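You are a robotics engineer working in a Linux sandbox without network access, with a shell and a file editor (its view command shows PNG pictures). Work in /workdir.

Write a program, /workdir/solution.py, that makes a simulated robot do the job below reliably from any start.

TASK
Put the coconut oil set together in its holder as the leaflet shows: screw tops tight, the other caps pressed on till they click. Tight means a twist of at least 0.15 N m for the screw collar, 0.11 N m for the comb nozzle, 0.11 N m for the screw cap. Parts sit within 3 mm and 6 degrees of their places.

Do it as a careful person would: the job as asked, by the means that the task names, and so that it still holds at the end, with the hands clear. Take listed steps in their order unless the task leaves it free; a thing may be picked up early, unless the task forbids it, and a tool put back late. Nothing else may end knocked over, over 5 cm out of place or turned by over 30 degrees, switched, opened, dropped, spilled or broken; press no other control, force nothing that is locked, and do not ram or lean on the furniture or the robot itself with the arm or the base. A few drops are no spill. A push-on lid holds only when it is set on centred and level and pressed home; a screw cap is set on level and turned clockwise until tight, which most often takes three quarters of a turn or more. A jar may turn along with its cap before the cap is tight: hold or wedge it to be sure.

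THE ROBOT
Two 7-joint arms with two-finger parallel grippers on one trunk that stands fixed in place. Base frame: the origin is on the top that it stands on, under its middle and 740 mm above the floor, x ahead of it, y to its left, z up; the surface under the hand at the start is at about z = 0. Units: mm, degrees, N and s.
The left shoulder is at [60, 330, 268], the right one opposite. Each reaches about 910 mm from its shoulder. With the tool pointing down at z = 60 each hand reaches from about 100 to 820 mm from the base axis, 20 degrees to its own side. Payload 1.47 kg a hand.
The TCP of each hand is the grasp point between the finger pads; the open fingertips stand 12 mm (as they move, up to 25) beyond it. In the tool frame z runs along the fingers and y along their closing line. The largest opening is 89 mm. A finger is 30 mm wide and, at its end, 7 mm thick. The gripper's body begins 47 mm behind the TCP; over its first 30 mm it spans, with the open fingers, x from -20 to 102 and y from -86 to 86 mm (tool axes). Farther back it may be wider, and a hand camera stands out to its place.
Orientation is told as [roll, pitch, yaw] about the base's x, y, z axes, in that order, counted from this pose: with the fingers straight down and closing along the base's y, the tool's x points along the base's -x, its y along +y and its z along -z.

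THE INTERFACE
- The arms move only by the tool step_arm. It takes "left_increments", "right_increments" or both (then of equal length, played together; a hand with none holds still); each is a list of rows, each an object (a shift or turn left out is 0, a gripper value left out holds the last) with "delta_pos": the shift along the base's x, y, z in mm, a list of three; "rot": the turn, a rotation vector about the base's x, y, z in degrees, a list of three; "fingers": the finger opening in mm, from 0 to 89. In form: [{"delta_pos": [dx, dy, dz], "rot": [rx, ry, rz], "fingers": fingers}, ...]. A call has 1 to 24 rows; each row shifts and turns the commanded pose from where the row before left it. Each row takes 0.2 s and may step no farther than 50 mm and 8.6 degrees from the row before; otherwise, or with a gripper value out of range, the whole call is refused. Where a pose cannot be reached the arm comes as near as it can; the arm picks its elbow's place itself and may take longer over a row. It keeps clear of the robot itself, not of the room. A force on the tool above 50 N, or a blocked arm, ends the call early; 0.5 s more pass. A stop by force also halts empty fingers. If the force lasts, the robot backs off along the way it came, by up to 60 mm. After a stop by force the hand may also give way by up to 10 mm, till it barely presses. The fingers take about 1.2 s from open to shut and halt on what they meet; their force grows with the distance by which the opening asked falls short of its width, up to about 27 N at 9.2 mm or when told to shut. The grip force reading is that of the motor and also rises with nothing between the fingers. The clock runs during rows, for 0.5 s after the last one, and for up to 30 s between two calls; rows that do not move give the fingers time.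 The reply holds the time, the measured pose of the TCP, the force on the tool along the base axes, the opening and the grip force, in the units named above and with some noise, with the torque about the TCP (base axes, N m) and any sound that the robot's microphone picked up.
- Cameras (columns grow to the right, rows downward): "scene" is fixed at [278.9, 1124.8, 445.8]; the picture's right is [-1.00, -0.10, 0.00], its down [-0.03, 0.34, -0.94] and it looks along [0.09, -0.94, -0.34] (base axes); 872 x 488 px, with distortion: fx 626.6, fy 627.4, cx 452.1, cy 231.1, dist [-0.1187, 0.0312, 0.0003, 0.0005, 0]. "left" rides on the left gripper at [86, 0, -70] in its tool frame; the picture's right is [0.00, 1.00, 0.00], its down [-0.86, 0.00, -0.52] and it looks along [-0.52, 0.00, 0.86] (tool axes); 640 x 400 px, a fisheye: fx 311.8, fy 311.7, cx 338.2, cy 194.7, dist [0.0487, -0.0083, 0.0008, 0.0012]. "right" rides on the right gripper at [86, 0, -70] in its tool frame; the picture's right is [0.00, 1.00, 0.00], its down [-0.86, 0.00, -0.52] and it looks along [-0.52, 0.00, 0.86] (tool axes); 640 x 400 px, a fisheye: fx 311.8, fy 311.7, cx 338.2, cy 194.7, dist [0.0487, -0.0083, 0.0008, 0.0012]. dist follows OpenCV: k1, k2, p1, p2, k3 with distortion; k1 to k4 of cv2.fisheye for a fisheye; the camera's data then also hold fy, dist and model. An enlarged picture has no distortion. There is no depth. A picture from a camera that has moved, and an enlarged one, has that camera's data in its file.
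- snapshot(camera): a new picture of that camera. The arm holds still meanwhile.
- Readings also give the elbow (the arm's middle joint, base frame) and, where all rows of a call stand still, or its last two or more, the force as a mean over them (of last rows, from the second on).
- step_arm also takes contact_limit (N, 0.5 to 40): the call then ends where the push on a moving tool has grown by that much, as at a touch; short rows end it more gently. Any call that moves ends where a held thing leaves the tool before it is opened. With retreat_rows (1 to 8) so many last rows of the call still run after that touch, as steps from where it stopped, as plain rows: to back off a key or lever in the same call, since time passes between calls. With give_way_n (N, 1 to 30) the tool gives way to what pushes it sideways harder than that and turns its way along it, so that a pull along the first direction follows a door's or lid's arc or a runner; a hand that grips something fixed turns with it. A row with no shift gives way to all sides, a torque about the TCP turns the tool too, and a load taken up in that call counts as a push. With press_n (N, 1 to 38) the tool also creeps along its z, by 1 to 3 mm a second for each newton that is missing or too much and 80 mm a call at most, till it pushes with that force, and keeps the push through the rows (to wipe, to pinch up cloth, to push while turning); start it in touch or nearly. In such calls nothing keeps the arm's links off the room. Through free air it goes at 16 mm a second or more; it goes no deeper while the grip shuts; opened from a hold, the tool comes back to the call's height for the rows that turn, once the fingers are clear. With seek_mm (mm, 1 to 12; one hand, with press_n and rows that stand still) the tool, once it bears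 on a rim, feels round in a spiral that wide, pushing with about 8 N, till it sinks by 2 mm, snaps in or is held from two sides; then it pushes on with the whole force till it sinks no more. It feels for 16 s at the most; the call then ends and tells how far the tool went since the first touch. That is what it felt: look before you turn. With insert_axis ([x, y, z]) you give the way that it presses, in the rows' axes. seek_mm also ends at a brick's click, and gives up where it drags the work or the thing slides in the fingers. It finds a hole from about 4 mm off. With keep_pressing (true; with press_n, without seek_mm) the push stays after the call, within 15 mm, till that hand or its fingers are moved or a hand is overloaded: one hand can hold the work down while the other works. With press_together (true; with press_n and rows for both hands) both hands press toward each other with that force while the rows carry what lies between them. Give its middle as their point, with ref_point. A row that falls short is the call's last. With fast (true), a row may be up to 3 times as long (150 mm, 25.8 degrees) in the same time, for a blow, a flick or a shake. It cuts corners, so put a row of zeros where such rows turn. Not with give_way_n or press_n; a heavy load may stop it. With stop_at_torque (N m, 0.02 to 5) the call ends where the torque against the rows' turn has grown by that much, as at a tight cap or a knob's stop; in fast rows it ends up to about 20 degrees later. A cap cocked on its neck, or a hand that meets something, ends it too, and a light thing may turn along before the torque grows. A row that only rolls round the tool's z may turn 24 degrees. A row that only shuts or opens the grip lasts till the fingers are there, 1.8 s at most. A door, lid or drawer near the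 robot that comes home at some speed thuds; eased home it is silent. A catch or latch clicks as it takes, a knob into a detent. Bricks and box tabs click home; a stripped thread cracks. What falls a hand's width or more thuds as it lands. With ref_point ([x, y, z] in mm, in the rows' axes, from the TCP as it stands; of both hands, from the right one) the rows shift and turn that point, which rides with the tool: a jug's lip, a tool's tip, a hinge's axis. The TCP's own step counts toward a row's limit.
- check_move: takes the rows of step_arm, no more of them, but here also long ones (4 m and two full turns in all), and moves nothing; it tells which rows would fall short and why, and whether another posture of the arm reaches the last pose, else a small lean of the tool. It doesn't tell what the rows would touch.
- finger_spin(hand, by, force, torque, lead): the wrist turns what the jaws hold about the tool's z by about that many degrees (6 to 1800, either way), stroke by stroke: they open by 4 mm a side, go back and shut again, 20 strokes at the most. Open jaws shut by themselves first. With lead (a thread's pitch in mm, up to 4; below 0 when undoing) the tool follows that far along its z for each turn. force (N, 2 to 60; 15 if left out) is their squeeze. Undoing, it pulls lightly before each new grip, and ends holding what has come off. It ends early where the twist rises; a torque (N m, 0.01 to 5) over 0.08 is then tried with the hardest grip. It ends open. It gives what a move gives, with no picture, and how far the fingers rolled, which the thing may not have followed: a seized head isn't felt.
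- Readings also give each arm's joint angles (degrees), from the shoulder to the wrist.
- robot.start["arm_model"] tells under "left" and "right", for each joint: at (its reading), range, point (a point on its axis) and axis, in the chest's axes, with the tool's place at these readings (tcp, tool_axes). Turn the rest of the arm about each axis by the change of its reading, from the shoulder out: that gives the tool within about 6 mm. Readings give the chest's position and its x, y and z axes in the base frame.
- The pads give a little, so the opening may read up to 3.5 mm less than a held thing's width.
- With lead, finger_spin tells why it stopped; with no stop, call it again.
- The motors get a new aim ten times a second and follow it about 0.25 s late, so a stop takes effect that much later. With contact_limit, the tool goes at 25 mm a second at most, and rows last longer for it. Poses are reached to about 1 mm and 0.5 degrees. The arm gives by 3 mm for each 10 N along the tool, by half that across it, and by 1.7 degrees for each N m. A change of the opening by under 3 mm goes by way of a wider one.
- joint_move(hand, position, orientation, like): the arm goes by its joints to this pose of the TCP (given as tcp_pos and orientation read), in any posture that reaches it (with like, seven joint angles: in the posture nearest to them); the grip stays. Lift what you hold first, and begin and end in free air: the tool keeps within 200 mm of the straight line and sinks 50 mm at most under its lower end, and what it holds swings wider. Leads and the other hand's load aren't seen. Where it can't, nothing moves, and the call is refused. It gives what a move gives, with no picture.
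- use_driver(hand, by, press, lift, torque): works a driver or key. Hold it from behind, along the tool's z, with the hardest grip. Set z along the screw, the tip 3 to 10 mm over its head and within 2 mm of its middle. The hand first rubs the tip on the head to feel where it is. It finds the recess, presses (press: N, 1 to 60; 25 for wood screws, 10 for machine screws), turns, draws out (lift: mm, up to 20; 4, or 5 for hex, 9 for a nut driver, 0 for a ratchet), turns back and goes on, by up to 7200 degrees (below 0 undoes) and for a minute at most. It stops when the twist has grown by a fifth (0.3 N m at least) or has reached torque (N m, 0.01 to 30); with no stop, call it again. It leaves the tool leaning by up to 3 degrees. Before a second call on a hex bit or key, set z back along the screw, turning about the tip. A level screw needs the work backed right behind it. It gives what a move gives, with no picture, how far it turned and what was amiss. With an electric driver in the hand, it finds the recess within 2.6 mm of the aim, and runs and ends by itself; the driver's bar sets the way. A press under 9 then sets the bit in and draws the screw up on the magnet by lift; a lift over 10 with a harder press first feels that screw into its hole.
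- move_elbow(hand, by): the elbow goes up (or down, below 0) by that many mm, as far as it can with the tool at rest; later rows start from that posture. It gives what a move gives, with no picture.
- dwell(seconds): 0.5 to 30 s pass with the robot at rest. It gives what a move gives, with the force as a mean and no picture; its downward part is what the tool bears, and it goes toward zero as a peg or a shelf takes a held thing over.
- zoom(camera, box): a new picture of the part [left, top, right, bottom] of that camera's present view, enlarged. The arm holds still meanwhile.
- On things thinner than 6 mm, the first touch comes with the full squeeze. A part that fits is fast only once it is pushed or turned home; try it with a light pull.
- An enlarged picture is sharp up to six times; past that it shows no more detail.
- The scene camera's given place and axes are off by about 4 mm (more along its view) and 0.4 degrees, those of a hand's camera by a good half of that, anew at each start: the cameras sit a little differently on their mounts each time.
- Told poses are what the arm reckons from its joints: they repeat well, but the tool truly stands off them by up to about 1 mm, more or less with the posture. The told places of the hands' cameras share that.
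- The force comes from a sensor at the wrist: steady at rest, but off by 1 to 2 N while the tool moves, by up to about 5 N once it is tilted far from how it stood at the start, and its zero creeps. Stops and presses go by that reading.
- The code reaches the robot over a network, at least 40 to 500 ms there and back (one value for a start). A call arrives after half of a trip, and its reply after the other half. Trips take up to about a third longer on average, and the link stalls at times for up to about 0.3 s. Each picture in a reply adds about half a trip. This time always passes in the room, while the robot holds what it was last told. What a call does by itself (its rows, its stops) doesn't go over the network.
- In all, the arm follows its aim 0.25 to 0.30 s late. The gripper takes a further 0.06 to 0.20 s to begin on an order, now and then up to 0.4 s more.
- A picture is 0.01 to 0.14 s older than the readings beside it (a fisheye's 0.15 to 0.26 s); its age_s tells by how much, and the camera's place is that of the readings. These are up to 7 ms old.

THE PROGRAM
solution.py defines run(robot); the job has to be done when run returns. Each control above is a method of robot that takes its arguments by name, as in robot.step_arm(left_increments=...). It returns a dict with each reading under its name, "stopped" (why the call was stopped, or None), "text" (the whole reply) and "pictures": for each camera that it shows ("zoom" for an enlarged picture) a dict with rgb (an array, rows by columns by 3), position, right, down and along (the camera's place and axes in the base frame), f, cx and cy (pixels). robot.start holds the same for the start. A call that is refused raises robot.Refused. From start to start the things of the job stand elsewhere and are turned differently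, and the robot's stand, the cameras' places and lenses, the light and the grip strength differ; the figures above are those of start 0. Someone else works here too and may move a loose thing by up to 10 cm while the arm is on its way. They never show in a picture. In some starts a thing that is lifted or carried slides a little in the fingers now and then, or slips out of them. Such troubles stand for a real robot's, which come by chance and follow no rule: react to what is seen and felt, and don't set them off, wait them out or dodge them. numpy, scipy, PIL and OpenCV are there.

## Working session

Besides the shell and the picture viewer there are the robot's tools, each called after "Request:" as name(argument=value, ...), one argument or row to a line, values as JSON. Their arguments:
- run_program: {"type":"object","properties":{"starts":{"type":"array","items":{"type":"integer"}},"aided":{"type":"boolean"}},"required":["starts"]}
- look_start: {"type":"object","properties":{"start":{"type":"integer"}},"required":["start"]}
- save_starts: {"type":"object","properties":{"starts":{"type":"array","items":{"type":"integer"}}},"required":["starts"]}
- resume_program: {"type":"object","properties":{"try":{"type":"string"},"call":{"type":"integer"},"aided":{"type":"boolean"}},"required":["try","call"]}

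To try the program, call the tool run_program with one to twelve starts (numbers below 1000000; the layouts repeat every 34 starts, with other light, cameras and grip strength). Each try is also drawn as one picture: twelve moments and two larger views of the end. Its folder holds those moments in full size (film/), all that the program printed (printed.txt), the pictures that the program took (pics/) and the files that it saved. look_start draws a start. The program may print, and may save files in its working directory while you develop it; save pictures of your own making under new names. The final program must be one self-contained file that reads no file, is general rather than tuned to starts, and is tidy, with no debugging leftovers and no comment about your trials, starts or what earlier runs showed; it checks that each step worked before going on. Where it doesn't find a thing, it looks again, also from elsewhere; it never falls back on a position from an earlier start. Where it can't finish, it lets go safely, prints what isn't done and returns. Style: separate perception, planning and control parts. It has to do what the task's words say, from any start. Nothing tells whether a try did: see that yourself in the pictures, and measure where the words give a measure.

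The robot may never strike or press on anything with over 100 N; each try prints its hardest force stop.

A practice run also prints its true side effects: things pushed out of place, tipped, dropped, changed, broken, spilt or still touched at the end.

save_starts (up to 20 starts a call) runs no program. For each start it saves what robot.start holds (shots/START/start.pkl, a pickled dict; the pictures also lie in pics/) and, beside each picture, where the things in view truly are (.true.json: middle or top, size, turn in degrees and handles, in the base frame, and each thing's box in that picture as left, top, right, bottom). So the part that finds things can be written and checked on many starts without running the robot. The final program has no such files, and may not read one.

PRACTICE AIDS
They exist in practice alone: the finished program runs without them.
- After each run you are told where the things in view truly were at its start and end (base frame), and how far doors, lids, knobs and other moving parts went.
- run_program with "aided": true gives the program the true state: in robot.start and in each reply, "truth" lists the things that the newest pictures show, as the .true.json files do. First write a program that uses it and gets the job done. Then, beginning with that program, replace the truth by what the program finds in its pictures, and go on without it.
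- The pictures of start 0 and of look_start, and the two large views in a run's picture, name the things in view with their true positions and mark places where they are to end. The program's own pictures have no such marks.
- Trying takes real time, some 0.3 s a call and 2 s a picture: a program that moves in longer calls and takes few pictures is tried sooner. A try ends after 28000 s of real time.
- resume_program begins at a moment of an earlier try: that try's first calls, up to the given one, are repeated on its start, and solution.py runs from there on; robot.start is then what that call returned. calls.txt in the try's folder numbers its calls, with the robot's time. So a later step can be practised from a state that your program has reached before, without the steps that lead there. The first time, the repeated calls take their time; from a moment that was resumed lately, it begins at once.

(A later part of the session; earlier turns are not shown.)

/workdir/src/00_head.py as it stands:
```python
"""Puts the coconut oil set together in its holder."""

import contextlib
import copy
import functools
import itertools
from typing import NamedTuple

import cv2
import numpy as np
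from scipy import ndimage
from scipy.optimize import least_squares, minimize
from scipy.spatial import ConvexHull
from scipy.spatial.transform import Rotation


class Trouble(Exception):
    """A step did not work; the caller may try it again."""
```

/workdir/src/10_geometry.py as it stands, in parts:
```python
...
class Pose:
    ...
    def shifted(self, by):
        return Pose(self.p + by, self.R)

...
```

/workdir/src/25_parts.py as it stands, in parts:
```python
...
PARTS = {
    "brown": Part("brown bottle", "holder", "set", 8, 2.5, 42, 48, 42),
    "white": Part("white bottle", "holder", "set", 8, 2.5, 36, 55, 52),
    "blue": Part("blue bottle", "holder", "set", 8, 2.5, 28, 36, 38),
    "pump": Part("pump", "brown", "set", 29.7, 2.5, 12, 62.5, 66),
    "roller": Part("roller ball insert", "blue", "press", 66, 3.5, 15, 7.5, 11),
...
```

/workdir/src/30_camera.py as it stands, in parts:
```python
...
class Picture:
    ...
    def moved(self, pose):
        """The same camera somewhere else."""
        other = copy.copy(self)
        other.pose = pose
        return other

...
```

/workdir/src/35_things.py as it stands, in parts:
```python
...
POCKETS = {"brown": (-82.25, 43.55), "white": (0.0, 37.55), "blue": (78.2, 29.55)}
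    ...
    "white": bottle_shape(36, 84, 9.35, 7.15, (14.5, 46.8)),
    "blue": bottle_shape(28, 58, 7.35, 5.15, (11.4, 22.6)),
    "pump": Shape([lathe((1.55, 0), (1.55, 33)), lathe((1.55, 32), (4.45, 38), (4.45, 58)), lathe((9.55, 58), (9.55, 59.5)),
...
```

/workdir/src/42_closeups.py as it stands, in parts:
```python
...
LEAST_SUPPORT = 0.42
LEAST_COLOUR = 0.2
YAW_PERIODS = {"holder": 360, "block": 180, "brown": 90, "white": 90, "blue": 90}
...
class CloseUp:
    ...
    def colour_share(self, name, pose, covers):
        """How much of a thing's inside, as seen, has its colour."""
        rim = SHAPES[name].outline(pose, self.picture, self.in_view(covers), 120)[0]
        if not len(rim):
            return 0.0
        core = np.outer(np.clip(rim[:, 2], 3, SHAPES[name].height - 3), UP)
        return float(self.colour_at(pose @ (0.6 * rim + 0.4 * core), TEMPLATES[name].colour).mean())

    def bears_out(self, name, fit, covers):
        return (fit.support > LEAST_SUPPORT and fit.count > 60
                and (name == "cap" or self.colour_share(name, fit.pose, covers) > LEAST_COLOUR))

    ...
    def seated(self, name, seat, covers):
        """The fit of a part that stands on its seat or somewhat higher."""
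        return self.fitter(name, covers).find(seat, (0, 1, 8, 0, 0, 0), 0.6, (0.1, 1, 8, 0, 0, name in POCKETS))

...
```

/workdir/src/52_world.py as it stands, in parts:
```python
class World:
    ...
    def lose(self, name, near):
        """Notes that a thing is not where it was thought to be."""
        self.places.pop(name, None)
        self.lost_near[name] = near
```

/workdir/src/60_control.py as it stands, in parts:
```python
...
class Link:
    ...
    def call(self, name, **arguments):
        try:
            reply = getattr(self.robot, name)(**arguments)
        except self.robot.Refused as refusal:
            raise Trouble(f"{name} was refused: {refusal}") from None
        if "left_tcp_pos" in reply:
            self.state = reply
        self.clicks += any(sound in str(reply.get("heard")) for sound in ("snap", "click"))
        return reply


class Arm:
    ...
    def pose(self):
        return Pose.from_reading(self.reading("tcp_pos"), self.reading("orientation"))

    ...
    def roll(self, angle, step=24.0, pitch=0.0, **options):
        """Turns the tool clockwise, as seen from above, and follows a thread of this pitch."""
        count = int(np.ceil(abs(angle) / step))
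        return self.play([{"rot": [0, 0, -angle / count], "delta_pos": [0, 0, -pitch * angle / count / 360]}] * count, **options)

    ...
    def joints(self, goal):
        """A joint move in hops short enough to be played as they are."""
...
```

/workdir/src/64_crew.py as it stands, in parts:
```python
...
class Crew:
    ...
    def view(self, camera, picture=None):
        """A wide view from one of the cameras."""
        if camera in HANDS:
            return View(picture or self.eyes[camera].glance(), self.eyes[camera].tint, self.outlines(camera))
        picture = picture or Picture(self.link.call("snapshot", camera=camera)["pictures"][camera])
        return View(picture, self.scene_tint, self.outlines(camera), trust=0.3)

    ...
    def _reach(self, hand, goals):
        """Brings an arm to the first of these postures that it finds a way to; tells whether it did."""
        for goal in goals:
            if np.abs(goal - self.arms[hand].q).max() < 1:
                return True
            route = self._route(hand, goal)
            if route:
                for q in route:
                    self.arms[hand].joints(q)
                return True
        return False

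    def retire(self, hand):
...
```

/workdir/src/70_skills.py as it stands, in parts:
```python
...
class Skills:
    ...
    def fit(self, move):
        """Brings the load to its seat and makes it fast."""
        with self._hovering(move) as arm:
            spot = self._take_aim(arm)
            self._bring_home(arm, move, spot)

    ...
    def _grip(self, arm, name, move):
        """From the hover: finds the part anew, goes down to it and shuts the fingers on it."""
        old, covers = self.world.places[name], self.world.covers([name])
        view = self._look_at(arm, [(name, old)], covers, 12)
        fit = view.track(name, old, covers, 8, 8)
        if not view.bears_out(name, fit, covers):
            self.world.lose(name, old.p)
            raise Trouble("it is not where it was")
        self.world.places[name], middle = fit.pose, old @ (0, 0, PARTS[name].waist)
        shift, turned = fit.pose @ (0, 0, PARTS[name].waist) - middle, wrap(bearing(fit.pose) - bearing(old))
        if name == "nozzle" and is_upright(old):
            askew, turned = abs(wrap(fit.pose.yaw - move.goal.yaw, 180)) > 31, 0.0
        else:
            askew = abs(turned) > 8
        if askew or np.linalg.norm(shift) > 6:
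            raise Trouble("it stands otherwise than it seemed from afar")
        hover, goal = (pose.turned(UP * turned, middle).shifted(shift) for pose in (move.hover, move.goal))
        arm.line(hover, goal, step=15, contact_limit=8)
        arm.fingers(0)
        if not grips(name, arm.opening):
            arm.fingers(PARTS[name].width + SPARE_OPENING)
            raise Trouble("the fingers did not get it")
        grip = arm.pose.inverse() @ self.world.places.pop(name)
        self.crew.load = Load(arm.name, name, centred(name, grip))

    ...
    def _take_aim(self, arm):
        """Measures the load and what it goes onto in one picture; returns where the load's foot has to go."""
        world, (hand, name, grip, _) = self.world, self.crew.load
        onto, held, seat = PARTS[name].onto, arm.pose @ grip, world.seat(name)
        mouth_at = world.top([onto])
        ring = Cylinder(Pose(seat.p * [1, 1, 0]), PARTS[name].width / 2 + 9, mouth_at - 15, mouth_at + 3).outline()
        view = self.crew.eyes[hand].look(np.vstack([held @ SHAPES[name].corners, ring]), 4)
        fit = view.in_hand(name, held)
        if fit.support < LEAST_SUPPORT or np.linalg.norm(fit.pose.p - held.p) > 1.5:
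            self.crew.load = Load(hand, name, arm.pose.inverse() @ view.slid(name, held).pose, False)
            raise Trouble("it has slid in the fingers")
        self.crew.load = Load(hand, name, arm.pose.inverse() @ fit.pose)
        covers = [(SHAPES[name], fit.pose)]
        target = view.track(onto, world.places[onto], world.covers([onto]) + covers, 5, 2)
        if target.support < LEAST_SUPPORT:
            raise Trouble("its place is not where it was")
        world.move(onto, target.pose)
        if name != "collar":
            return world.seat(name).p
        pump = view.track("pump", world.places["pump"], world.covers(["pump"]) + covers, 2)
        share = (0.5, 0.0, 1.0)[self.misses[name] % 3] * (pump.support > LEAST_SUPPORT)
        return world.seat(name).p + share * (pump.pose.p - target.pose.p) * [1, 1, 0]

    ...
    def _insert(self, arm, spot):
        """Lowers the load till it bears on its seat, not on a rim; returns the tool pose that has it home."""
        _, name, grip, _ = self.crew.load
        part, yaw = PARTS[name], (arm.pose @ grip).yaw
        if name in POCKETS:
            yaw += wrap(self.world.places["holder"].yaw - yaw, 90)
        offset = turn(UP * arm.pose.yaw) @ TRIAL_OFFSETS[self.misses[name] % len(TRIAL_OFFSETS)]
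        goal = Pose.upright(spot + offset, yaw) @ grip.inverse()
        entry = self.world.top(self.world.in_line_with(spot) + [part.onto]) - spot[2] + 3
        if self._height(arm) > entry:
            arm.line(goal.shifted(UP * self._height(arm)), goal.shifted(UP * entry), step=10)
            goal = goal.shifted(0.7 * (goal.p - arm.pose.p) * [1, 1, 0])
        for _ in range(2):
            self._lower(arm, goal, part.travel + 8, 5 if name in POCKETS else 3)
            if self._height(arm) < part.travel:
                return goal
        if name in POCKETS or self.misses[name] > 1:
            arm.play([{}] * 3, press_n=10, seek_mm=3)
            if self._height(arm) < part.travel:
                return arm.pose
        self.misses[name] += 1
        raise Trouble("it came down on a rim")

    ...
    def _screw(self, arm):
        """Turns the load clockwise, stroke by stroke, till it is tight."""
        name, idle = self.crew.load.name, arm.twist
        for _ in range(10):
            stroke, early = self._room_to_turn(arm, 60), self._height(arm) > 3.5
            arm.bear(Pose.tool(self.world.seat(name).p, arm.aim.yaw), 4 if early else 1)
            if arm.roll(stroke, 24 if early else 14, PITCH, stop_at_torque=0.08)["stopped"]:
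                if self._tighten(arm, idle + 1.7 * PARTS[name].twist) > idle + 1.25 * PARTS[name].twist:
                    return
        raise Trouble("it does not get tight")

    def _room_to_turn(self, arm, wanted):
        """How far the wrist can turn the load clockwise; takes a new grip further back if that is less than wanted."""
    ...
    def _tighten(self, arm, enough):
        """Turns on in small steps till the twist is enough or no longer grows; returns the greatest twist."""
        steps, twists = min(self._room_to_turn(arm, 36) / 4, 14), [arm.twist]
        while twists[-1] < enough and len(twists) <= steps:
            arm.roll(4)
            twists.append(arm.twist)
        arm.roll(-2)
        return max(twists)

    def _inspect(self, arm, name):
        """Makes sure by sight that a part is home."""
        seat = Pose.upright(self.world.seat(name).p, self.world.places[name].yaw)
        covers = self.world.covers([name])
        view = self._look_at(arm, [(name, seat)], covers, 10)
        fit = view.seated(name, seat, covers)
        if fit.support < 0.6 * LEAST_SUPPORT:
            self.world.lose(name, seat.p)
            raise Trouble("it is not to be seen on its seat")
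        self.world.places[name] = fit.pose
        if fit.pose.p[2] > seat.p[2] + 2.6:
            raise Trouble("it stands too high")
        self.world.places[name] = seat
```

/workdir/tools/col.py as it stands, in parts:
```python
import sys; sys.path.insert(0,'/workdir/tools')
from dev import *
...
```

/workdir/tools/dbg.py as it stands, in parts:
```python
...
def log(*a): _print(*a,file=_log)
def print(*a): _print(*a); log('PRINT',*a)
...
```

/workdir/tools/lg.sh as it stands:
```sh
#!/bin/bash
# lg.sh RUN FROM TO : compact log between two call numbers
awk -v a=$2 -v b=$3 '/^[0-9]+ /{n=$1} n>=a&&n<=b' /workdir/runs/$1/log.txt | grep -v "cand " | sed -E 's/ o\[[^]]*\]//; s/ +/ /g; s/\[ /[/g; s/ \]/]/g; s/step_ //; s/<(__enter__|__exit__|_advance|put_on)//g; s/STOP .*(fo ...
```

View /workdir/view/a.png

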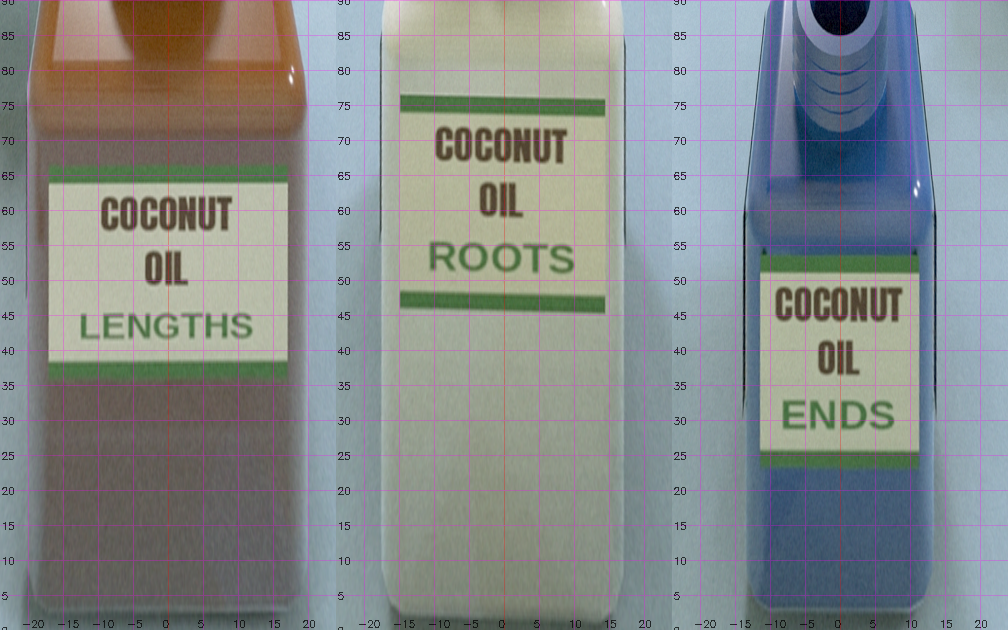

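```bash
cd /workdir && cat > tools/ed.py <<'E'
def sub(p,a,b,n=1):
    p='/workdir/'+p; s=open(p).read(); assert a in s,(p,a); open(p,'w').write(s.replace(a,b) if n==0 else s.replace(a,b,n))
def cut(p,a,b,new):
    p='/workdir/'+p; s=open(p).read(); i=s.index(a); j=s.index(b,i+1) if b else len(s); open(p,'w').write(s[:i]+new+s[j:])
E
python3 - <<'E'
import sys; sys.path.insert(0,'/workdir/tools')
from ed import *
sub('src/35_things.py','(11.4, 22.6)','(11.4, 23.8)')
sub('src/42_closeups.py','''        return (fit.support > LEAST_SUPPORT and fit.count > 60
                and (name == "cap" or self.colour_share(name, fit.pose, covers) > LEAST_COLOUR))''','''        """The bottles are told by their size, and the mirror-like cap has no colour; the rest need theirs."""
        return (fit.support > LEAST_SUPPORT and fit.count > 60
                and (name in (*POCKETS, "cap") or self.colour_share(name, fit.pose, covers) > LEAST_COLOUR))''')
sub('src/42_closeups.py','(0, 1, 8, 0, 0, 0), 0.6, (0.1, 1, 8,','(1.2, 1.2, 8, 0, 0, 0), 0.6, (1, 1, 8,')
sub('src/70_skills.py','''        if not view.bears_out(name, fit, covers):
            self.world.lose(name, old.p)''','''        if fit.support < TRACKED:
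            self.world.lose(name, old.p)''')
sub('src/70_skills.py','fit.support < LEAST_SUPPORT or','fit.support < TRACKED or')
sub('src/70_skills.py','target.support < LEAST_SUPPORT','target.support < TRACKED')
sub('src/70_skills.py','pump.support > LEAST_SUPPORT','pump.support > TRACKED')
sub('src/70_skills.py','0.6 * LEAST_SUPPORT','0.7 * TRACKED')
sub('src/42_closeups.py','LEAST_COLOUR =','TRACKED = 0.33\nLEAST_COLOUR =')
sub('src/70_skills.py','''            goal = goal.shifted(0.7 * (goal.p - arm.pose.p) * [1, 1, 0])
''','')
sub('src/70_skills.py','idle + 1.7 * PARTS[name].twist) > idle + 1.25','idle + 1.5 * PARTS[name].twist) > idle + 1.25')
sub('src/70_skills.py','''min(self._room_to_turn(arm, 36) / 4, 14)''','''min(self._room_to_turn(arm, 36) / 3, 20)''')
sub('src/70_skills.py','arm.roll(4)','arm.roll(3)')
sub('src/00_head.py','''may try it again."""
''','''may try it again."""


class Refusal(Trouble):
    """The robot would not carry out a call, and nothing has moved."""
''')
sub('src/60_control.py','raise Trouble(f"{name} was refused','raise Refusal(f"{name} was refused')
sub('src/64_crew.py','''            if route:
                for q in route:
                    self.arms[hand].joints(q)
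                return True
''','''            if route:
                with contextlib.suppress(Refusal):
                    for q in route:
                        self.arms[hand].joints(q)
                    return True
''')
# harness: the pump's fits and in-hand truth
E
grep -n "cand \|bears" runs/023_start14/log.txt | head -5 | cut -c1-150; python3 tools/build.py tools/dbg.py
```

```text
1:   cand leaflet 0.55[ 517. -187.] 0.51[619. -97.] 0.44[ 562. -148.] 0.42[ 607. -182.]
12:   cand holder 0.89(1) 0.21(276) 0.21(768) 0.21(314)
13:   cand block 0.74(28) 0.64(487) 0.63(520) 0.56(579)
15:   bears block identify<_examine<search True sup 0.66/206 col 0.93 tilt 0 at[ 545.2 -353.2    0. ]
19:   bears pump _examine_block<_examine<search True sup 0.55/119 col 1.00 tilt 0 at[ 527.  -334.6    8. ] true[1.  0.4 0. ]
2437 lines
```

Request:
run_program(
  starts=[0,1,2,3,5,6],
  aided=true,
)

```text
start 0: the program ran to its end; ended at 519 s after 311 calls; force stops 0; side effects: none; picture: runs/024_start0/film.png
truly, at the start (base frame, mm): marble bottle holder middle [350.0, 353.0, 16.0], turned -78.0 degrees; brown square bottle middle [632.0, 436.0, 44.0], turned -8.0 degrees; white square bottle middle [549.0, 400.0, 49.0], turned -24.0 degrees; blue square bottle middle [715.0, 381.0, 36.0], turned -52.0 degrees; pump middle [231.0, 40.0, 50.0], turned -135.0 degrees; screw collar middle [479.0, 229.0, 10.0], turned 60.0 degrees; pump button middle [82.0, -117.0, 8.0], turned -97.0 degrees; pump hood middle [174.0, -106.0, 17.0], turned -167.0 degrees; comb nozzle middle [239.0, 120.0, 36.0], turned -149.0 degrees; tip cap middle [523.0, 298.0, 8.0], turned 78.0 degrees; roller ball insert middle [456.0, 84.0, 10.0], turned -85.0 degrees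; screw cap middle [328.0, 186.0, 15.0], turned 116.0 degrees; leaflet middle [528.0, -46.0, 133.0], turned -132.0 degrees
truly, at the end (base frame, mm): marble bottle holder middle [350.0, 353.0, 16.0], turned -78.0 degrees; brown square bottle middle [334.0, 433.0, 52.0], turned 12.0 degrees; white square bottle middle [350.0, 353.0, 57.0], turned -79.0 degrees; blue square bottle middle [366.0, 276.0, 44.0], turned -170.0 degrees; screw collar middle [334.0, 433.0, 95.0], turned -135.0 degrees; pump hood middle [334.0, 433.0, 117.0], turned -49.0 degrees; comb nozzle middle [348.0, 356.0, 131.0], turned 124.0 degrees; tip cap middle [350.0, 353.0, 165.0], turned 75.0 degrees; roller ball insert middle [366.0, 276.0, 84.0], turned -165.0 degrees; screw cap middle [366.0, 276.0, 83.0], turned -85.0 degrees; leaflet middle [528.0, -46.0, 133.0], turned -132.0 degrees
screw cap: it is not where it was
The set is put together.

start 1: the program ran to its end; ended at 265 s after 176 calls; force stops 0; side effects: none; picture: runs/024_start1/film.png
truly, at the start (base frame, mm): marble bottle holder middle [332.0, 265.0, 16.0], turned -132.0 degrees; brown square bottle middle [239.0, 327.0, 44.0], turned -131.0 degrees; white square bottle middle [438.0, 474.0, 49.0], turned -132.0 degrees; blue square bottle middle [435.0, 210.0, 36.0], turned 42.0 degrees; pump middle [231.0, 40.0, 50.0], turned -135.0 degrees; screw collar middle [339.0, -52.0, 10.0], turned -80.0 degrees; pump button middle [363.0, 52.0, 8.0], turned 126.0 degrees; pump hood middle [53.0, 138.0, 17.0], turned -73.0 degrees; comb nozzle middle [572.0, 382.0, 36.0], turned 86.0 degrees; tip cap middle [375.0, 153.0, 8.0], turned 160.0 degrees; roller ball insert middle [175.0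, 181.0, 10.0], turned 73.0 degrees; screw cap middle [328.0, 112.0, 15.0], turned -77.0 degrees; leaflet middle [645.0, 92.0, 133.0], turned -135.0 degrees
truly, at the end (base frame, mm): marble bottle holder middle [331.0, 265.0, 16.0], turned -132.0 degrees; brown square bottle middle [385.0, 327.0, 52.0], turned -132.0 degrees; white square bottle middle [331.0, 265.0, 57.0], turned -132.0 degrees; blue square bottle middle [279.0, 207.0, 44.0], turned 48.0 degrees; pump middle [385.0, 327.0, 80.0], turned -75.0 degrees; screw collar middle [339.0, -52.0, 10.0], turned -80.0 degrees; pump button middle [363.0, 52.0, 8.0], turned 126.0 degrees; pump hood middle [53.0, 138.0, 17.0], turned -73.0 degrees; comb nozzle middle [572.0, 382.0, 36.0], turned 86.0 degrees; tip cap middle [375.0, 153.0, 8.0], turned 160.0 degrees; roller ball insert middle [135.0, 224.0, 10.0], turned 72.0 degrees; screw cap middle [328.0, 112.0, 15.0], turned -77.0 degrees; leaflet middle [645.0, 92.0, 133.0], turned -135.0 degrees
roller ball insert: it is not where it was
roller ball insert: the right arm finds no way
roller ball insert: the right arm finds no way
roller ball insert: the right arm finds no way
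roller ball insert: the right arm finds no way
roller ball insert: the right arm finds no way
roller ball insert: the right arm finds no way
roller ball insert: the right arm finds no way
roller ball insert: the right arm finds no way
roller ball insert: the right arm finds no way
Not done: roller ball insert, screw cap, screw collar, comb nozzle, tip cap, pump button, pump hood

start 2: the program ran to its end; ended at 438 s after 302 calls; force stops 0; side effects: none; picture: runs/024_start2/film.png
truly, at the start (base frame, mm): marble bottle holder middle [230.0, -153.0, 16.0], turned -45.0 degrees; brown square bottle middle [201.0, 73.0, 44.0], turned -30.0 degrees; white square bottle middle [132.0, -10.0, 49.0], turned 105.0 degrees; blue square bottle middle [270.0, -18.0, 36.0], turned -52.0 degrees; pump middle [455.0, -264.0, 50.0], turned -45.0 degrees; screw collar middle [455.0, -166.0, 10.0], turned 55.0 degrees; pump button middle [343.0, -310.0, 8.0], turned -158.0 degrees; pump hood middle [347.0, -145.0, 17.0], turned -71.0 degrees; comb nozzle middle [349.0, -74.0, 36.0], turned 120.0 degrees; tip cap middle [235.0, -286.0, 8.0], turned -179.0 degrees; roller ball insert middle [401.0, -188.0, 10.0], turned -105.0 degrees; screw cap middle [401.0, -471.0, 15.0], turned 75.0 degrees; leaflet middle [538.0, -3.0, 133.0], turned -50.0 degrees
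truly, at the end (base frame, mm): marble bottle holder middle [230.0, -153.0, 16.0], turned -45.0 degrees; brown square bottle middle [172.0, -95.0, 52.0], turned -45.0 degrees; white square bottle middle [230.0, -153.0, 57.0], turned -136.0 degrees; blue square bottle middle [285.0, -208.0, 44.0], turned -46.0 degrees; pump middle [173.0, -95.0, 79.0], turned -1.0 degrees; screw collar middle [172.0, -95.0, 95.0], turned 151.0 degrees; pump button middle [173.0, -95.0, 122.0], turned -84.0 degrees; pump hood middle [172.0, -95.0, 117.0], turned -23.0 degrees; comb nozzle middle [229.0, -157.0, 131.0], turned -103.0 degrees; tip cap middle [230.0, -153.0, 165.0], turned -133.0 degrees; roller ball insert middle [285.0, -208.0, 84.0], turned -62.0 degrees; screw cap middle [285.0, -208.0, 83.0], turned -84.0 degrees
The set is put together.

start 3: the program ran to its end; ended at 552 s after 350 calls; force stops 0; side effects: none; picture: runs/024_start3/film.png
truly, at the start (base frame, mm): marble bottle holder middle [396.0, 195.0, 16.0], turned 44.0 degrees; brown square bottle middle [521.0, 395.0, 44.0], turned 59.0 degrees; white square bottle middle [760.0, 304.0, 49.0], turned 124.0 degrees; blue square bottle middle [617.0, 332.0, 36.0], turned -79.0 degrees; pump middle [231.0, 40.0, 50.0], turned -135.0 degrees; screw collar middle [134.0, 90.0, 10.0], turned 107.0 degrees; pump button middle [92.0, -34.0, 8.0], turned -6.0 degrees; pump hood middle [252.0, 219.0, 17.0], turned 84.0 degrees; comb nozzle middle [328.0, 442.0, 36.0], turned -58.0 degrees; tip cap middle [524.0, 183.0, 8.0], turned 56.0 degrees; roller ball insert middle [380.0, 58.0, 10.0], turned -105.0 degrees; screw cap middle [109.0, 24.0, 15.0], turned 73.0 degrees;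 leaflet middle [556.0, -8.0, 133.0], turned -137.0 degrees
truly, at the end (base frame, mm): marble bottle holder middle [396.0, 195.0, 16.0], turned 44.0 degrees; brown square bottle middle [336.0, 138.0, 52.0], turned 43.0 degrees; white square bottle middle [396.0, 194.0, 57.0], turned 134.0 degrees; blue square bottle middle [452.0, 249.0, 44.0], turned -47.0 degrees; screw collar middle [336.0, 138.0, 95.0], turned -163.0 degrees; pump hood middle [336.0, 138.0, 117.0], turned 73.0 degrees; comb nozzle middle [393.0, 197.0, 131.0], turned 129.0 degrees; tip cap middle [396.0, 194.0, 165.0], turned 37.0 degrees; screw cap middle [452.0, 249.0, 83.0], turned -82.0 degrees; leaflet middle [556.0, -8.0, 133.0], turned -137.0 degrees
The set is put together.

start 5: the program ran to its end; ended at 675 s after 420 calls; force stops 0; side effects: none; picture: runs/024_start5/film.png
truly, at the start (base frame, mm): marble bottle holder middle [403.0, 246.0, 16.0], turned -45.0 degrees; brown square bottle middle [278.0, 162.0, 44.0], turned -105.0 degrees; white square bottle middle [417.0, 431.0, 49.0], turned 153.0 degrees; blue square bottle middle [519.0, 284.0, 36.0], turned 68.0 degrees; pump middle [231.0, 40.0, 50.0], turned -135.0 degrees; screw collar middle [122.0, 46.0, 10.0], turned 83.0 degrees; pump button middle [272.0, -81.0, 8.0], turned 38.0 degrees; pump hood middle [159.0, 271.0, 17.0], turned 42.0 degrees; comb nozzle middle [267.0, 371.0, 36.0], turned -79.0 degrees; tip cap middle [409.0, 359.0, 8.0], turned -164.0 degrees; roller ball insert middle [288.0, 15.0, 10.0], turned -84.0 degrees; screw cap middle [245.0, 106.0, 15.0], turned -122.0 degrees; leaflet middle [547.0, 16.0, 133.0], turned -131.0 degrees
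truly, at the end (base frame, mm): marble bottle holder middle [403.0, 246.0, 16.0], turned -45.0 degrees; brown square bottle middle [345.0, 304.0, 52.0], turned -135.0 degrees; white square bottle middle [402.0, 246.0, 57.0], turned 135.0 degrees; blue square bottle middle [458.0, 191.0, 44.0], turned 44.0 degrees; screw collar middle [345.0, 304.0, 95.0], turned -126.0 degrees; pump button middle [345.0, 304.0, 122.0], turned 83.0 degrees; pump hood middle [345.0, 304.0, 117.0], turned -122.0 degrees; comb nozzle middle [404.0, 243.0, 131.0], turned -55.0 degrees; tip cap middle [402.0, 246.0, 165.0], turned 159.0 degrees; screw cap middle [458.0, 191.0, 83.0], turned 71.0 degrees; leaflet middle [547.0, 16.0, 133.0], turned -131.0 degrees
brown bottle: the right arm was stopped on its way
brown bottle: it has slid in the fingers
white bottle: it slipped out of the fingers
screw cap: the right arm was stopped on its way
pump hood: it is not where it was
The set is put together.

start 6: the program ran to its end; ended at 678 s after 409 calls; force stops 0; side effects: none; picture: runs/024_start6/film.png
truly, at the start (base frame, mm): marble bottle holder middle [517.0, -197.0, 16.0], turned -56.0 degrees; brown square bottle middle [317.0, -375.0, 44.0], turned -122.0 degrees; white square bottle middle [278.0, -200.0, 49.0], turned -146.0 degrees; blue square bottle middle [227.0, -52.0, 36.0], turned 79.0 degrees; pump middle [526.0, -335.0, 50.0], turned -45.0 degrees; screw collar middle [245.0, -483.0, 10.0], turned -40.0 degrees; pump button middle [374.0, -354.0, 8.0], turned -59.0 degrees; pump hood middle [500.0, -512.0, 17.0], turned 80.0 degrees; comb nozzle middle [148.0, -267.0, 36.0], turned -147.0 degrees; tip cap middle [260.0, 42.0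, 8.0], turned -80.0 degrees; roller ball insert middle [183.0, -232.0, 10.0], turned -88.0 degrees; screw cap middle [246.0, -321.0, 15.0], turned -12.0 degrees; leaflet middle [594.0, -19.0, 133.0], turned -44.0 degrees
truly, at the end (base frame, mm): marble bottle holder middle [517.0, -197.0, 16.0], turned -56.0 degrees; brown square bottle middle [471.0, -129.0, 52.0], turned -56.0 degrees; white square bottle middle [517.0, -197.0, 57.0], turned -147.0 degrees; blue square bottle middle [561.0, -262.0, 44.0], turned -58.0 degrees; pump middle [472.0, -129.0, 79.0], turned -27.0 degrees; screw collar middle [471.0, -129.0, 95.0], turned 158.0 degrees; pump button middle [472.0, -129.0, 122.0], turned -55.0 degrees; pump hood middle [471.0, -129.0, 117.0], turned 109.0 degrees; comb nozzle middle [516.0, -201.0, 131.0], turned -105.0 degrees; tip cap middle [517.0, -197.0, 165.0], turned -130.0 degrees; roller ball insert middle [561.0, -262.0, 84.0], turned 108.0 degrees; screw cap middle [561.0, -262.0, 83.0], turned 95.0 degrees; leaflet middle [594.0, -19.0, 133.0], turned -44.0 degrees
brown bottle: it slipped out of the fingers
white bottle: it slipped out of the fingers
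screw cap: it came down on a rim
screw cap: it came down on a rim
The set is put together.
```

```bash
cd /workdir; for s in 0 1 2 3 5 6; do echo == $s; awk '/^[0-9]+ /{n=$1} /TRUTH|PRINT|REFUSED|END|thud|crack|STOP/&&!/_lower|roll</{print n": "$0}' runs/024_start$s/log.txt | sed -E 's/ o\[[^]]*\]//; s/ +/ /g; s/\[ /[/g' | uniq -f1 | cut -c1-250 | head -24; done
```

```text
== 0
119: TRUTH moved cap [328. 186. 15.] -> [385. 150. 15.] [0.0, 29.0] 121.0
120: TRUTH moved cap [385. 150. 15.] -> [390. 148. 15.] [0.0, 29.0] 114.0
122: PRINT screw cap: it is not where it was
311: PRINT The set is put together.
311: END calls 311 pics 62 cpu 40 real 471 MB 284
== 1
129: TRUTH moved roller [175. 181. 10.] -> [135. 224. 10.] [0.0, 19.0] 72.0
132: PRINT roller ball insert: it is not where it was
141: REFUSED joint_move joint_move was refused: it found no way there; nothing moved {'hand': 'left', 'position': [323.60666745143817, 16.111928341388364, 378.09730929966935], 'orientation': [3.5024236741118214e-05, 3.347709749253108e-05, 130.0000233
141: PRINT roller ball insert: the right arm finds no way
142: REFUSED joint_move joint_move was refused: it found no way there; nothing moved {'hand': 'left', 'position': [323.60666745143817, 16.111928341388364, 378.09730929966935], 'orientation': [3.5024236741118214e-05, 3.347709749253108e-05, 130.0000233
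143: PRINT roller ball insert: the right arm finds no way
144: REFUSED joint_move joint_move was refused: it found no way there; nothing moved {'hand': 'left', 'position': [323.60666745143817, 16.111928341388364, 378.09730929966935], 'orientation': [3.5024236741118214e-05, 3.347709749253108e-05, 130.0000233
145: PRINT roller ball insert: the right arm finds no way
146: REFUSED joint_move joint_move was refused: it found no way there; nothing moved {'hand': 'left', 'position': [323.60666745143817, 16.111928341388364, 378.09730929966935], 'orientation': [3.5024236741118214e-05, 3.347709749253108e-05, 130.0000233
147: PRINT roller ball insert: the right arm finds no way
148: REFUSED joint_move joint_move was refused: it found no way there; nothing moved {'hand': 'left', 'position': [323.60666745143817, 16.111928341388364, 378.09730929966935], 'orientation': [3.5024236741118214e-05, 3.347709749253108e-05, 130.0000233
149: PRINT roller ball insert: the right arm finds no way
150: REFUSED joint_move joint_move was refused: it found no way there; nothing moved {'hand': 'left', 'position': [323.60666745143817, 16.111928341388364, 378.09730929966935], 'orientation': [3.5024236741118214e-05, 3.347709749253108e-05, 130.0000233
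151: PRINT roller ball insert: the right arm finds no way
152: REFUSED joint_move joint_move was refused: it found no way there; nothing moved {'hand': 'left', 'position': [323.60666745143817, 16.111928341388364, 378.09730929966935], 'orientation': [3.5024236741118214e-05, 3.347709749253108e-05, 130.0000233
153: PRINT roller ball insert: the right arm finds no way
154: REFUSED joint_move joint_move was refused: it found no way there; nothing moved {'hand': 'left', 'position': [323.60666745143817, 16.111928341388364, 378.09730929966935], 'orientation': [3.5024236741118214e-05, 3.347709749253108e-05, 130.0000233
155: PRINT roller ball insert: the right arm finds no way
156: REFUSED joint_move joint_move was refused: it found no way there; nothing moved {'hand': 'left', 'position': [323.60666745143817, 16.111928341388364, 378.09730929966935], 'orientation': [3.5024236741118214e-05, 3.347709749253108e-05, 130.0000233
157: PRINT roller ball insert: the right arm finds no way
159: PRINT Not done: roller ball insert, screw cap, screw collar, comb nozzle, tip cap, pump button, pump hood
159: END calls 159 pics 41 cpu 35 real 238 MB 295
== 2
302: PRINT The set is put together.
302: END calls 302 pics 58 cpu 38 real 401 MB 294
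== 3
45: 45 57s step_ l _insert<_bring_home<fit p[337.2 137.7 80.2] F[-1.2 0.9 3. ] Mz 0.01 w 42.0 miss[-0.1 0.7 0.2] STOP stopped in row 3 (left hand): it sank and bears again, or is held from two sides; the commanded pose is now the measured one
82: 82 123s step_ l _insert<_bring_home<fit p[450.3 247.1 69.5] F[-1.5 0.1 6.2] Mz -0.01 w 27.9 miss[-0.7 -0.6 0.4] STOP stopped in row 3 (left hand): it sank and bears again, or is held from two sides; the commanded pose is now the measured one
151: REFUSED joint_move joint_move was refused: it found no way there; nothing moved {'hand': 'right', 'position': [259.28392301607886, -215.0013476002997, 437.79635192434426], 'orientation': [3.555734892538409e-05, 1.708080083756764e-05, -149.999985
151: REFUSED joint_move joint_move was refused: it found no way there; nothing moved {'hand': 'right', 'position': [256.89847978459693, -98.91888518104639, 515.994157320327], 'orientation': [1.0177774980683254e-13, -0.062371180118979436, -112.5209719
348: PRINT The set is put together.
348: END calls 348 pics 62 cpu 47 real 496 MB 293
== 5
39: 39 51s joint r joints<_reach<travel p[344.1 302.9 193.8] F[-0.1 0.3 0.1] Mz 0.01 w 0.0 dq 1 HEARD thud STOP stopped (right hand): the held thing left the tool; the commanded pose is now the measured one
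39: PRINT brown bottle: the right arm was stopped on its way
55: PRINT brown bottle: it has slid in the fingers
87: 87 134s step_ l _hovering<__exit__<take p[417.4 431.3 186.3] F[-0.5 0.1 0.6] Mz 0.00 w 0.0 STOP stopped in row 6 (left hand): the held thing left the tool; the commanded pose is now the measured one
88: PRINT white bottle: it slipped out of the fingers
171: 171 268s joint r joints<_reach<travel p[397.1 185.3 164.8] F[-0.6 -0.1 0.5] Mz 0.00 w 0.0 dq 36 HEARD thud STOP stopped (right hand): the held thing left the tool; the commanded pose is now the measured one
171: PRINT screw cap: the right arm was stopped on its way
375: TRUTH moved hood [159. 271. 17.] -> [103. 239. 17.] [0.0, 34.0] 43.0
376: TRUTH moved hood [103. 239. 17.] -> [72. 222. 17.] [0.0, 34.0] 43.0
378: PRINT pump hood: it is not where it was
420: PRINT The set is put together.
420: END calls 420 pics 82 cpu 72 real 604 MB 308
== 6
55: 55 82s step_ r _hovering<__exit__<take p[317.1 -374.2 191.7] F[-0.3 -0.4 0.1] Mz 0.00 w 0.0 STOP stopped in row 6 (right hand): the held thing left the tool; the commanded pose is now the measured one
56: PRINT brown bottle: it slipped out of the fingers
85: 85 130s step_ l _hovering<__exit__<take p[278.3 -200.6 192.2] F[0.4 -0.5 1.7] Mz 0.00 w 0.0 STOP stopped in row 6 (left hand): the held thing left the tool; the commanded pose is now the measured one
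86: PRINT white bottle: it slipped out of the fingers
123: 123 194s step_ r _insert<_bring_home<fit p[560.6 -261.8 68.6] F[-1.9 0.7 3.4] Mz 0.01 w 28.0 miss[-0.6 0.3 -0.3] STOP stopped in row 3 (right hand): it sank and bears again, or is held from two sides; the commanded pose is now the measured one
208: PRINT screw cap: it came down on a rim
222: 222 367s step_ r _insert<_bring_home<fit p[561.6 -262.8 106.8] F[-1.2 -1.3 7.1] Mz 0.01 w 22.8 miss[1.2 -1.5 5.3] STOP stopped in row 3 (right hand): it sank and bears again, or is held from two sides; the commanded pose is now the measured one
409: PRINT The set is put together.
409: END calls 409 pics 80 cpu 58 real 598 MB 283
```

```bash
cd /workdir && W=130 tools/lg.sh 024_start1 132 143 | grep -v bears; grep -m1 -o "'like.*" runs/024_start1/log.txt; echo; W=130 tools/lg.sh 024_start3 146 154; echo; W=140 tools/lg.sh 024_start5 39 75 | grep -v "snaps"
```

```text
132 228s r _hovering<take p[173.9 180.4 154.6] F[0.1 0.3 0.] Mz 0.01 w 29.2
PRINT roller ball insert: it is not where it was
133 0s snaps s view<search<_find pic38
134 0s snaps l glance<view<search pic39
135 0s snaps r glance<view<search pic40
136 0s zoom r look<_close_up<_examine pic41
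137 232s r fingers<take p[174.1 180.7 154.6] F[0.1 0.1 -0.1] Mz 0.00 w 29.2
138 237s joint r joints<_reach<retire p[200. 55.7 378.2] F[-0.3 -0.1 -0.1] Mz 0.00 w 29.2 dq 3
139 239s joint l joints<joints<joints p[95. 738.7 378.7] F[-0.4 0.3 0.4] Mz 0.01 w 24.0 dq 1
140 241s joint l joints<joints<joints p[374. 593. 378.] F[-0.3 0.7 0.1] Mz 0.00 w 24.0 dq 1
141 243s joint l joints<joints<joints p[466.8 292.9 377.9] F[-1. 0.4 0.] Mz -0.01 w 24.0 dq 1
REFUSED joint_move joint_move was refused: it found no way there; nothing moved {'hand': 'left', 'position': [323.60666745143817, 
PRINT roller ball insert: the right arm finds no way
142 244s r fingers<take p[200.1 55.7 378.2] F[0.1 0.1 0.] Mz 0.01 w 29.2
REFUSED joint_move joint_move was refused: it found no way there; nothing moved {'hand': 'left', 'position': [323.60666745143817, 
143 245s joint r joints<_reach<retire p[200.1 55.7 378.2] F[0. 0.1 -0.2] Mz 0.01 w 29.2 dq 3
REFUSED joint_move joint_move was refused: it found no way there; nothing moved {'hand': 'left', 'position': [323.60666745143817, 
PRINT roller ball insert: the right arm finds no way
'like': [49.990945902632404, -12.505331809836584, -0.01055085401331284, 105.53817573521087, -0.006819233879076906, 86.9698995773598, -0.00765061874865071]}

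146 235s joint l joints<_reach<travel p[264.6 -237.2 155.7] F[-0.8 0.1 0.] Mz 0.00 w 37.2 dq 3
147 237s l line<_hovering p[265.2 -237.2 73.4] F[-0.9 0.1 0.] Mz 0.00 w 37.2
148 0s zoom l look<_look_at<_grip pic44
 fit cap track<_grip<take sup 0.63/300 d[0.2 0.7 0.] r[0. 0. 0.] true[-0.6 0.1 0.]
149 240s l line<_grip<take p[265.1 -237.6 33.3] F[-0.6 0.1 0.5] Mz 0.00 w 37.2
150 241s l fingers<_grip<take p[265.2 -237.6 33.3] F[-0.4 0.1 0.3] Mz 0.00 w 22.8
151 243s l _hovering<take p[265.3 -237.3 155.] F[-0.6 0.3 -0.3] Mz -0.01 w 22.8
REFUSED joint_move joint_move was refused: it found no way there; nothing moved {'hand': 'right', 'position': [259.28392301607886,
REFUSED joint_move joint_move was refused: it found no way there; nothing moved {'hand': 'right', 'position': [256.89847978459693,
152 245s joint r joints<_reach<travel p[415. -124.8 377.7] F[-0.2 -0.1 0.3] Mz 0.00 w 34.8 dq 2
153 249s joint l joints<_reach<travel p[298. -107.5 235.2] F[-0.5 0. 0.5] Mz -0.02 w 22.8 dq 0
154 251s joint l joints<_reach<travel p[318.5 -34.7 205.3] F[-0.5 0.3 0.1] Mz 0.00 w 22.8 dq 4

39 51s joint r joints<_reach<travel p[344.1 302.9 193.8] F[-0.1 0.3 0.1] Mz 0.01 w 0.0 dq 1 HEARD thud STOP left the tool
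PRINT brown bottle: the right arm was stopped on its way
43 0s zoom r look<_close_up<_examine pic28
 bears brown identify<_examine<search False sup 0.34/226 col 0.19 tilt 90 at[327.7 264.9 21.] true[19.7 38.9 21.] -4.1
44 0s zoom r look<_close_up<_examine pic29
 bears brown identify<_examine<search True sup 0.72/214 col 0.19 tilt 0 at[308.3 225.7 0.] true[0.3 -0.3 0.] 0.3
45 62s r fingers<take p[344.1 302.9 194.1] F[0. 0.3 -0.1] Mz 0.00 w 55.9
46 64s joint r joints<_reach<travel p[308.4 225.4 193.3] F[-0.1 0.2 -0.4] Mz 0.01 w 55.9 dq 2
47 65s r line<_hovering p[308.3 225.4 129.6] F[0.1 0.3 0.2] Mz 0.01 w 55.9
48 0s zoom r look<_look_at<_grip pic30
 fit brown track<_grip<take sup 0.77/274 d[0.3 0.2 0.] r[0. 0. -0.1] true[0.2 -0.3 0.] 0.3
49 69s r line<_grip<take p[308.4 226.1 71.6] F[-0.1 0. 0.] Mz 0.01 w 55.9
50 71s r fingers<_grip<take p[308.3 226.2 71.7] F[-0.1 0.1 0.1] Mz 0.01 w 42.2
51 73s r _hovering<take p[308. 225.9 192.8] F[0.4 0.1 -2.1] Mz 0.00 w 42.2
52 75s joint r joints<_reach<travel p[344.7 303.7 194.] F[0. 0.2 -1.3] Mz 0.00 w 42.2 dq 1
53 76s r line<_hovering p[344.3 303.5 117.] F[-0.1 0.2 -1.6] Mz 0.01 w 42.2 miss[-0.4 0.1 37.3]
54 0s zoom r look<_take_aim<fit pic31
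 fit brown in_hand<_take_aim<fit sup 0.30/257 d[1.8 -0. 0.] r[0. -0. 0.1] true[1.7 -0.3 3.3] 0.3
 fit brown slid<_take_aim<fit sup 0.80/258 d[0.5 -0.3 -2.9] r[-0.3 -0.3 -0.1] true[0.3 -0.7 0.4] 0.1
55 79s r _hovering<fit p[344.2 302.8 193.] F[0. 0.3 -2.] Mz -0.01 w 42.2
PRINT brown bottle: it has slid in the fingers
56 81s joint r joints<_reach<travel p[341.6 101.9 196.7] F[-0.1 0.1 -1.6] Mz 0.00 w 42.2 dq 1
57 83s r line<_hovering p[341.1 101.9 109.5] F[0. 0.2 -1.5] Mz 0.01 w 42.2
58 86s r _lower<set_down<_unload p[341.7 102.7 75.5] F[0.2 0.5 -0.3] Mz 0.01 w 42.2 STOP force on the tool changed
59 87s r bear<_release<set_down p[341.6 102.6 75.5] F[0.2 0.5 -0.2] Mz 0.01 w 42.2
60 88s r fingers<_release<set_down p[341.3 101.8 75.6] F[0. 0.1 -0.] Mz 0.01 w 53.6
61 90s r _hovering<set_down p[341.5 102.1 196.7] F[0. 0.3 -0.3] Mz 0.00 w 53.6
62 92s r fingers<take p[341.7 102.2 196.4] F[0. 0.3 0.] Mz 0.00 w 55.5
63 93s joint r joints<_reach<travel p[341.6 102.1 193.2] F[-0.3 0.1 0.1] Mz 0.00 w 55.5 dq 3
64 94s r line<_hovering p[341.9 102.5 129.9] F[-0.5 0.3 0.] Mz 0.01 w 55.5
65 0s zoom r look<_look_at<_grip pic32
 fit brown track<_grip<take sup 0.77/273 d[-1.1 0.1 0.] r[0. 0. -0.] true[-0.3 -0.2 0.] -0.2
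66 98s r line<_grip<take p[341. 101.1 71.9] F[0. 0.1 0.] Mz 0.01 w 55.5
67 100s r fingers<_grip<take p[341.3 101.8 71.3] F[-0.1 0. 0.2] Mz 0.01 w 42.2
68 102s r _hovering<take p[340.7 101.7 194.2] F[0. 0.2 -1.6] Mz 0.01 w 42.2
69 104s joint r joints<_reach<travel p[344.5 303.7 193.1] F[0.1 0. -1.5] Mz 0.01 w 42.2 dq 1
70 106s r line<_hovering p[344.9 303.2 116.6] F[-0.2 0.2 -1.5] Mz 0.01 w 42.2 miss[0.2 -0.4 37.3]
71 0s zoom r look<_take_aim<fit pic33
 fit brown in_hand<_take_aim<fit sup 0.51/266 d[0.2 0.3 -0.] r[-0. -0. -0.4] true[-0.7 -0.1 -0.7] -0.4
 fit holder track<_take_aim<fit sup 0.79/175 d[-0.1 0.5 0.] r[0. 0. -0.5] true[-0.6 0.4 0.] -0.3
72 108s r line<_insert<_bring_home p[345.2 304.2 106.7] F[0. -0.1 -1.6] Mz 0.00 w 42.2 miss[0.5 0.2 27.4]
73 109s r _lower<_insert<_bring_home p[345. 303.9 101.3] F[-0.2 0. -1.8] Mz 0.01 w 42.2 miss[0.2 -0.2 22.] STOP force on the tool changed
74 112s r _lower<_insert<_bring_home p[344.2 304.6 79.1] F[-0.5 -0.8 2.6] Mz 0.02 w 42.2 miss[-0.7 0.6 -0.2]
75 113s r bear<_release<_bring_home p[344.1 304.4 79.2] F[-0.2 0.4 -0.9] Mz 0.00 w 42.2 miss[-0.7 0.3 -0.1]
```

```bash
cd /workdir && cat > tools/stat.py <<'E'
import re,sys,glob,numpy as np,collections
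np.set_printoptions(precision=2,suppress=True)
S=collections.defaultdict(list)
for f in sorted(g for a in sys.argv[1:] for g in glob.glob(f'/workdir/runs/{a}*/log.txt')):
    last=None
    for l in open(f):
        m=re.match(r' +fit (\w+) (\w+)<(\w+)\S* sup ([\d.]+)/\d+ d\[(.*?)\] r\[(.*?)\] true\[(.*?)\] ?(\S*)',l)
        if m:
            n,k,c,sup,d,r,t,y=m.groups(); t=np.array(t.split(),float); d=np.array(d.split(),float); sup=float(sup); y=float(y or 0)
            if np.abs(t).max()>5: continue
            if c=='_grip' : S[n,'pick'].append([*t[:2],y,sup])
            if k=='in_hand': last=(n,t,y); S[n,'hand d'].append([*d[:2],0,sup])
            elif c=='_take_aim' and last and k=='track': S[last[0],'rel'].append([*(last[1]-t)[:2],0,sup]); last=None
            if k=='seated': S[n,'seat'].append([*d,sup])
for k in sorted(S,key=lambda k:k[::-1]):
    a=np.array(S[k]); print(f'{k[1]:7}{k[0]:7}{len(a):3}',a.mean(0),a.std(0)[:3],'minsup',a[:,3].min(),*(['maxz',a[:,2].max()] if k[1]=='seat' else []))
E
mv tools/stat.py tools/stats.py; python3 tools/stats.py 024 023_start14
```

```text
hand d blue     7 [-0.51  0.04  0.    0.58] [0.42 0.09 0.  ] minsup 0.49
hand d brown    8 [-0.05  0.15  0.    0.47] [0.77 0.11 0.  ] minsup 0.3
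hand d button   6 [-0.48 -0.05  0.    0.81] [0.2  0.05 0.  ] minsup 0.62
hand d cap      8 [-0.41 -0.01  0.    0.41] [0.42 0.06 0.  ] minsup 0.34
hand d collar   7 [-0.16 -0.01  0.    0.76] [0.22 0.03 0.  ] minsup 0.73
hand d hood     7 [-0.21  0.01  0.    0.58] [0.19 0.03 0.  ] minsup 0.48
hand d nozzle   6 [-0.63  0.02  0.    0.55] [0.39 0.07 0.  ] minsup 0.49
hand d pump     7 [-0.2   0.01  0.    0.65] [0.29 0.03 0.  ] minsup 0.61
hand d roller   6 [-0.48 -0.02  0.    0.64] [0.2  0.04 0.  ] minsup 0.6
hand d tip      6 [-0.57  0.    0.    0.86] [0.19 0.   0.  ] minsup 0.8
hand d white    7 [-0.44  0.21  0.    0.47] [0.24 0.1  0.  ] minsup 0.41
pick   blue     7 [-0.37 -0.29 -0.33  0.75] [0.22 0.34 0.34] minsup 0.57
pick   brown   16 [-0.13 -0.16  0.06  0.74] [0.32 0.29 0.18] minsup 0.67
pick   button   7 [-0.5  -0.11  0.    0.88] [0.31 0.37 0.  ] minsup 0.8
pick   cap      9 [-0.51  0.1   0.    0.6 ] [0.44 0.19 0.  ] minsup 0.54
pick   collar   8 [-0.06 -0.18  0.    0.76] [0.96 0.42 0.  ] minsup 0.49
pick   hood     7 [-0.39 -0.1   0.    0.58] [0.41 0.37 0.  ] minsup 0.42
pick   nozzle   8 [-0.44 -0.09  0.55  0.69] [0.41 0.58 8.13] minsup 0.56
pick   pump     7 [-0.17 -0.5   0.    0.66] [0.15 0.21 0.  ] minsup 0.58
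pick   roller   7 [-0.37  0.13  0.    0.77] [0.25 0.34 0.  ] minsup 0.68
pick   tip      6 [-0.05 -0.12  0.    0.84] [0.26 0.48 0.  ] minsup 0.79
pick   white    9 [-0.26 -0.29  0.17  0.69] [0.35 0.23 0.29] minsup 0.51
rel    blue     7 [-0.77 -0.17  0.    0.86] [0.55 0.47 0.  ] minsup 0.77
rel    brown    7 [-0.7   0.16  0.    0.83] [0.38 0.55 0.  ] minsup 0.73
rel    button   6 [-0.1  -0.17  0.    0.49] [0.37 0.36 0.  ] minsup 0.41
rel    cap      8 [-1.02  0.16  0.    0.66] [1.17 0.47 0.  ] minsup 0.47
rel    collar   7 [-0.57 -0.11  0.    0.82] [0.22 0.23 0.  ] minsup 0.67
rel    hood     7 [-0.27  0.19  0.    0.67] [0.41 0.39 0.  ] minsup 0.58
rel    nozzle   6 [-0.25 -0.2   0.    0.73] [0.56 0.42 0.  ] minsup 0.62
rel    pump     7 [-0.43  0.17  0.    0.74] [0.31 0.41 0.  ] minsup 0.66
rel    roller   6 [-0.47  0.15  0.    0.73] [0.41 0.36 0.  ] minsup 0.62
rel    tip      6 [-0.42 -0.22  0.    0.65] [0.57 0.42 0.  ] minsup 0.6
rel    white    7 [-1.1  -0.03  0.    0.89] [0.74 0.44 0.  ] minsup 0.82
seat   blue     7 [0.39 0.11 0.69 0.78] [0.26 0.38 0.24] minsup 0.56 maxz 1.0
seat   brown    7 [0.17 0.04 0.54 0.82] [0.6  0.4  0.17] minsup 0.78 maxz 0.9
seat   button   6 [-0.15 -0.13  0.72  0.86] [0.32 0.12 0.15] minsup 0.81 maxz 0.9
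seat   cap      6 [-0.6   0.07  0.53  0.69] [0.53 0.41 0.41] minsup 0.61 maxz 1.2
seat   collar   7 [-0.53 -0.1   1.23  0.64] [0.6  0.39 1.35] minsup 0.42 maxz 4.0
seat   hood     6 [ 0.87 -0.13  1.28  0.84] [0.49 0.14 0.66] minsup 0.72 maxz 2.3
seat   nozzle   6 [-0.52 -0.1   1.17  0.66] [0.23 0.31 0.34] minsup 0.58 maxz 1.8
seat   pump     7 [0.84 0.04 0.73 0.63] [0.5  0.26 0.82] minsup 0.37 maxz 1.6
seat   roller   6 [0.58 0.27 1.13 0.74] [0.34 0.29 0.46] minsup 0.63 maxz 1.7
seat   tip      6 [-0.13  0.02  0.12  0.79] [0.29 0.2  0.29] minsup 0.75 maxz 0.5
seat   white    7 [ 0.47 -0.23  0.77  0.83] [0.22 0.45 0.1 ] minsup 0.75 maxz 0.9
```

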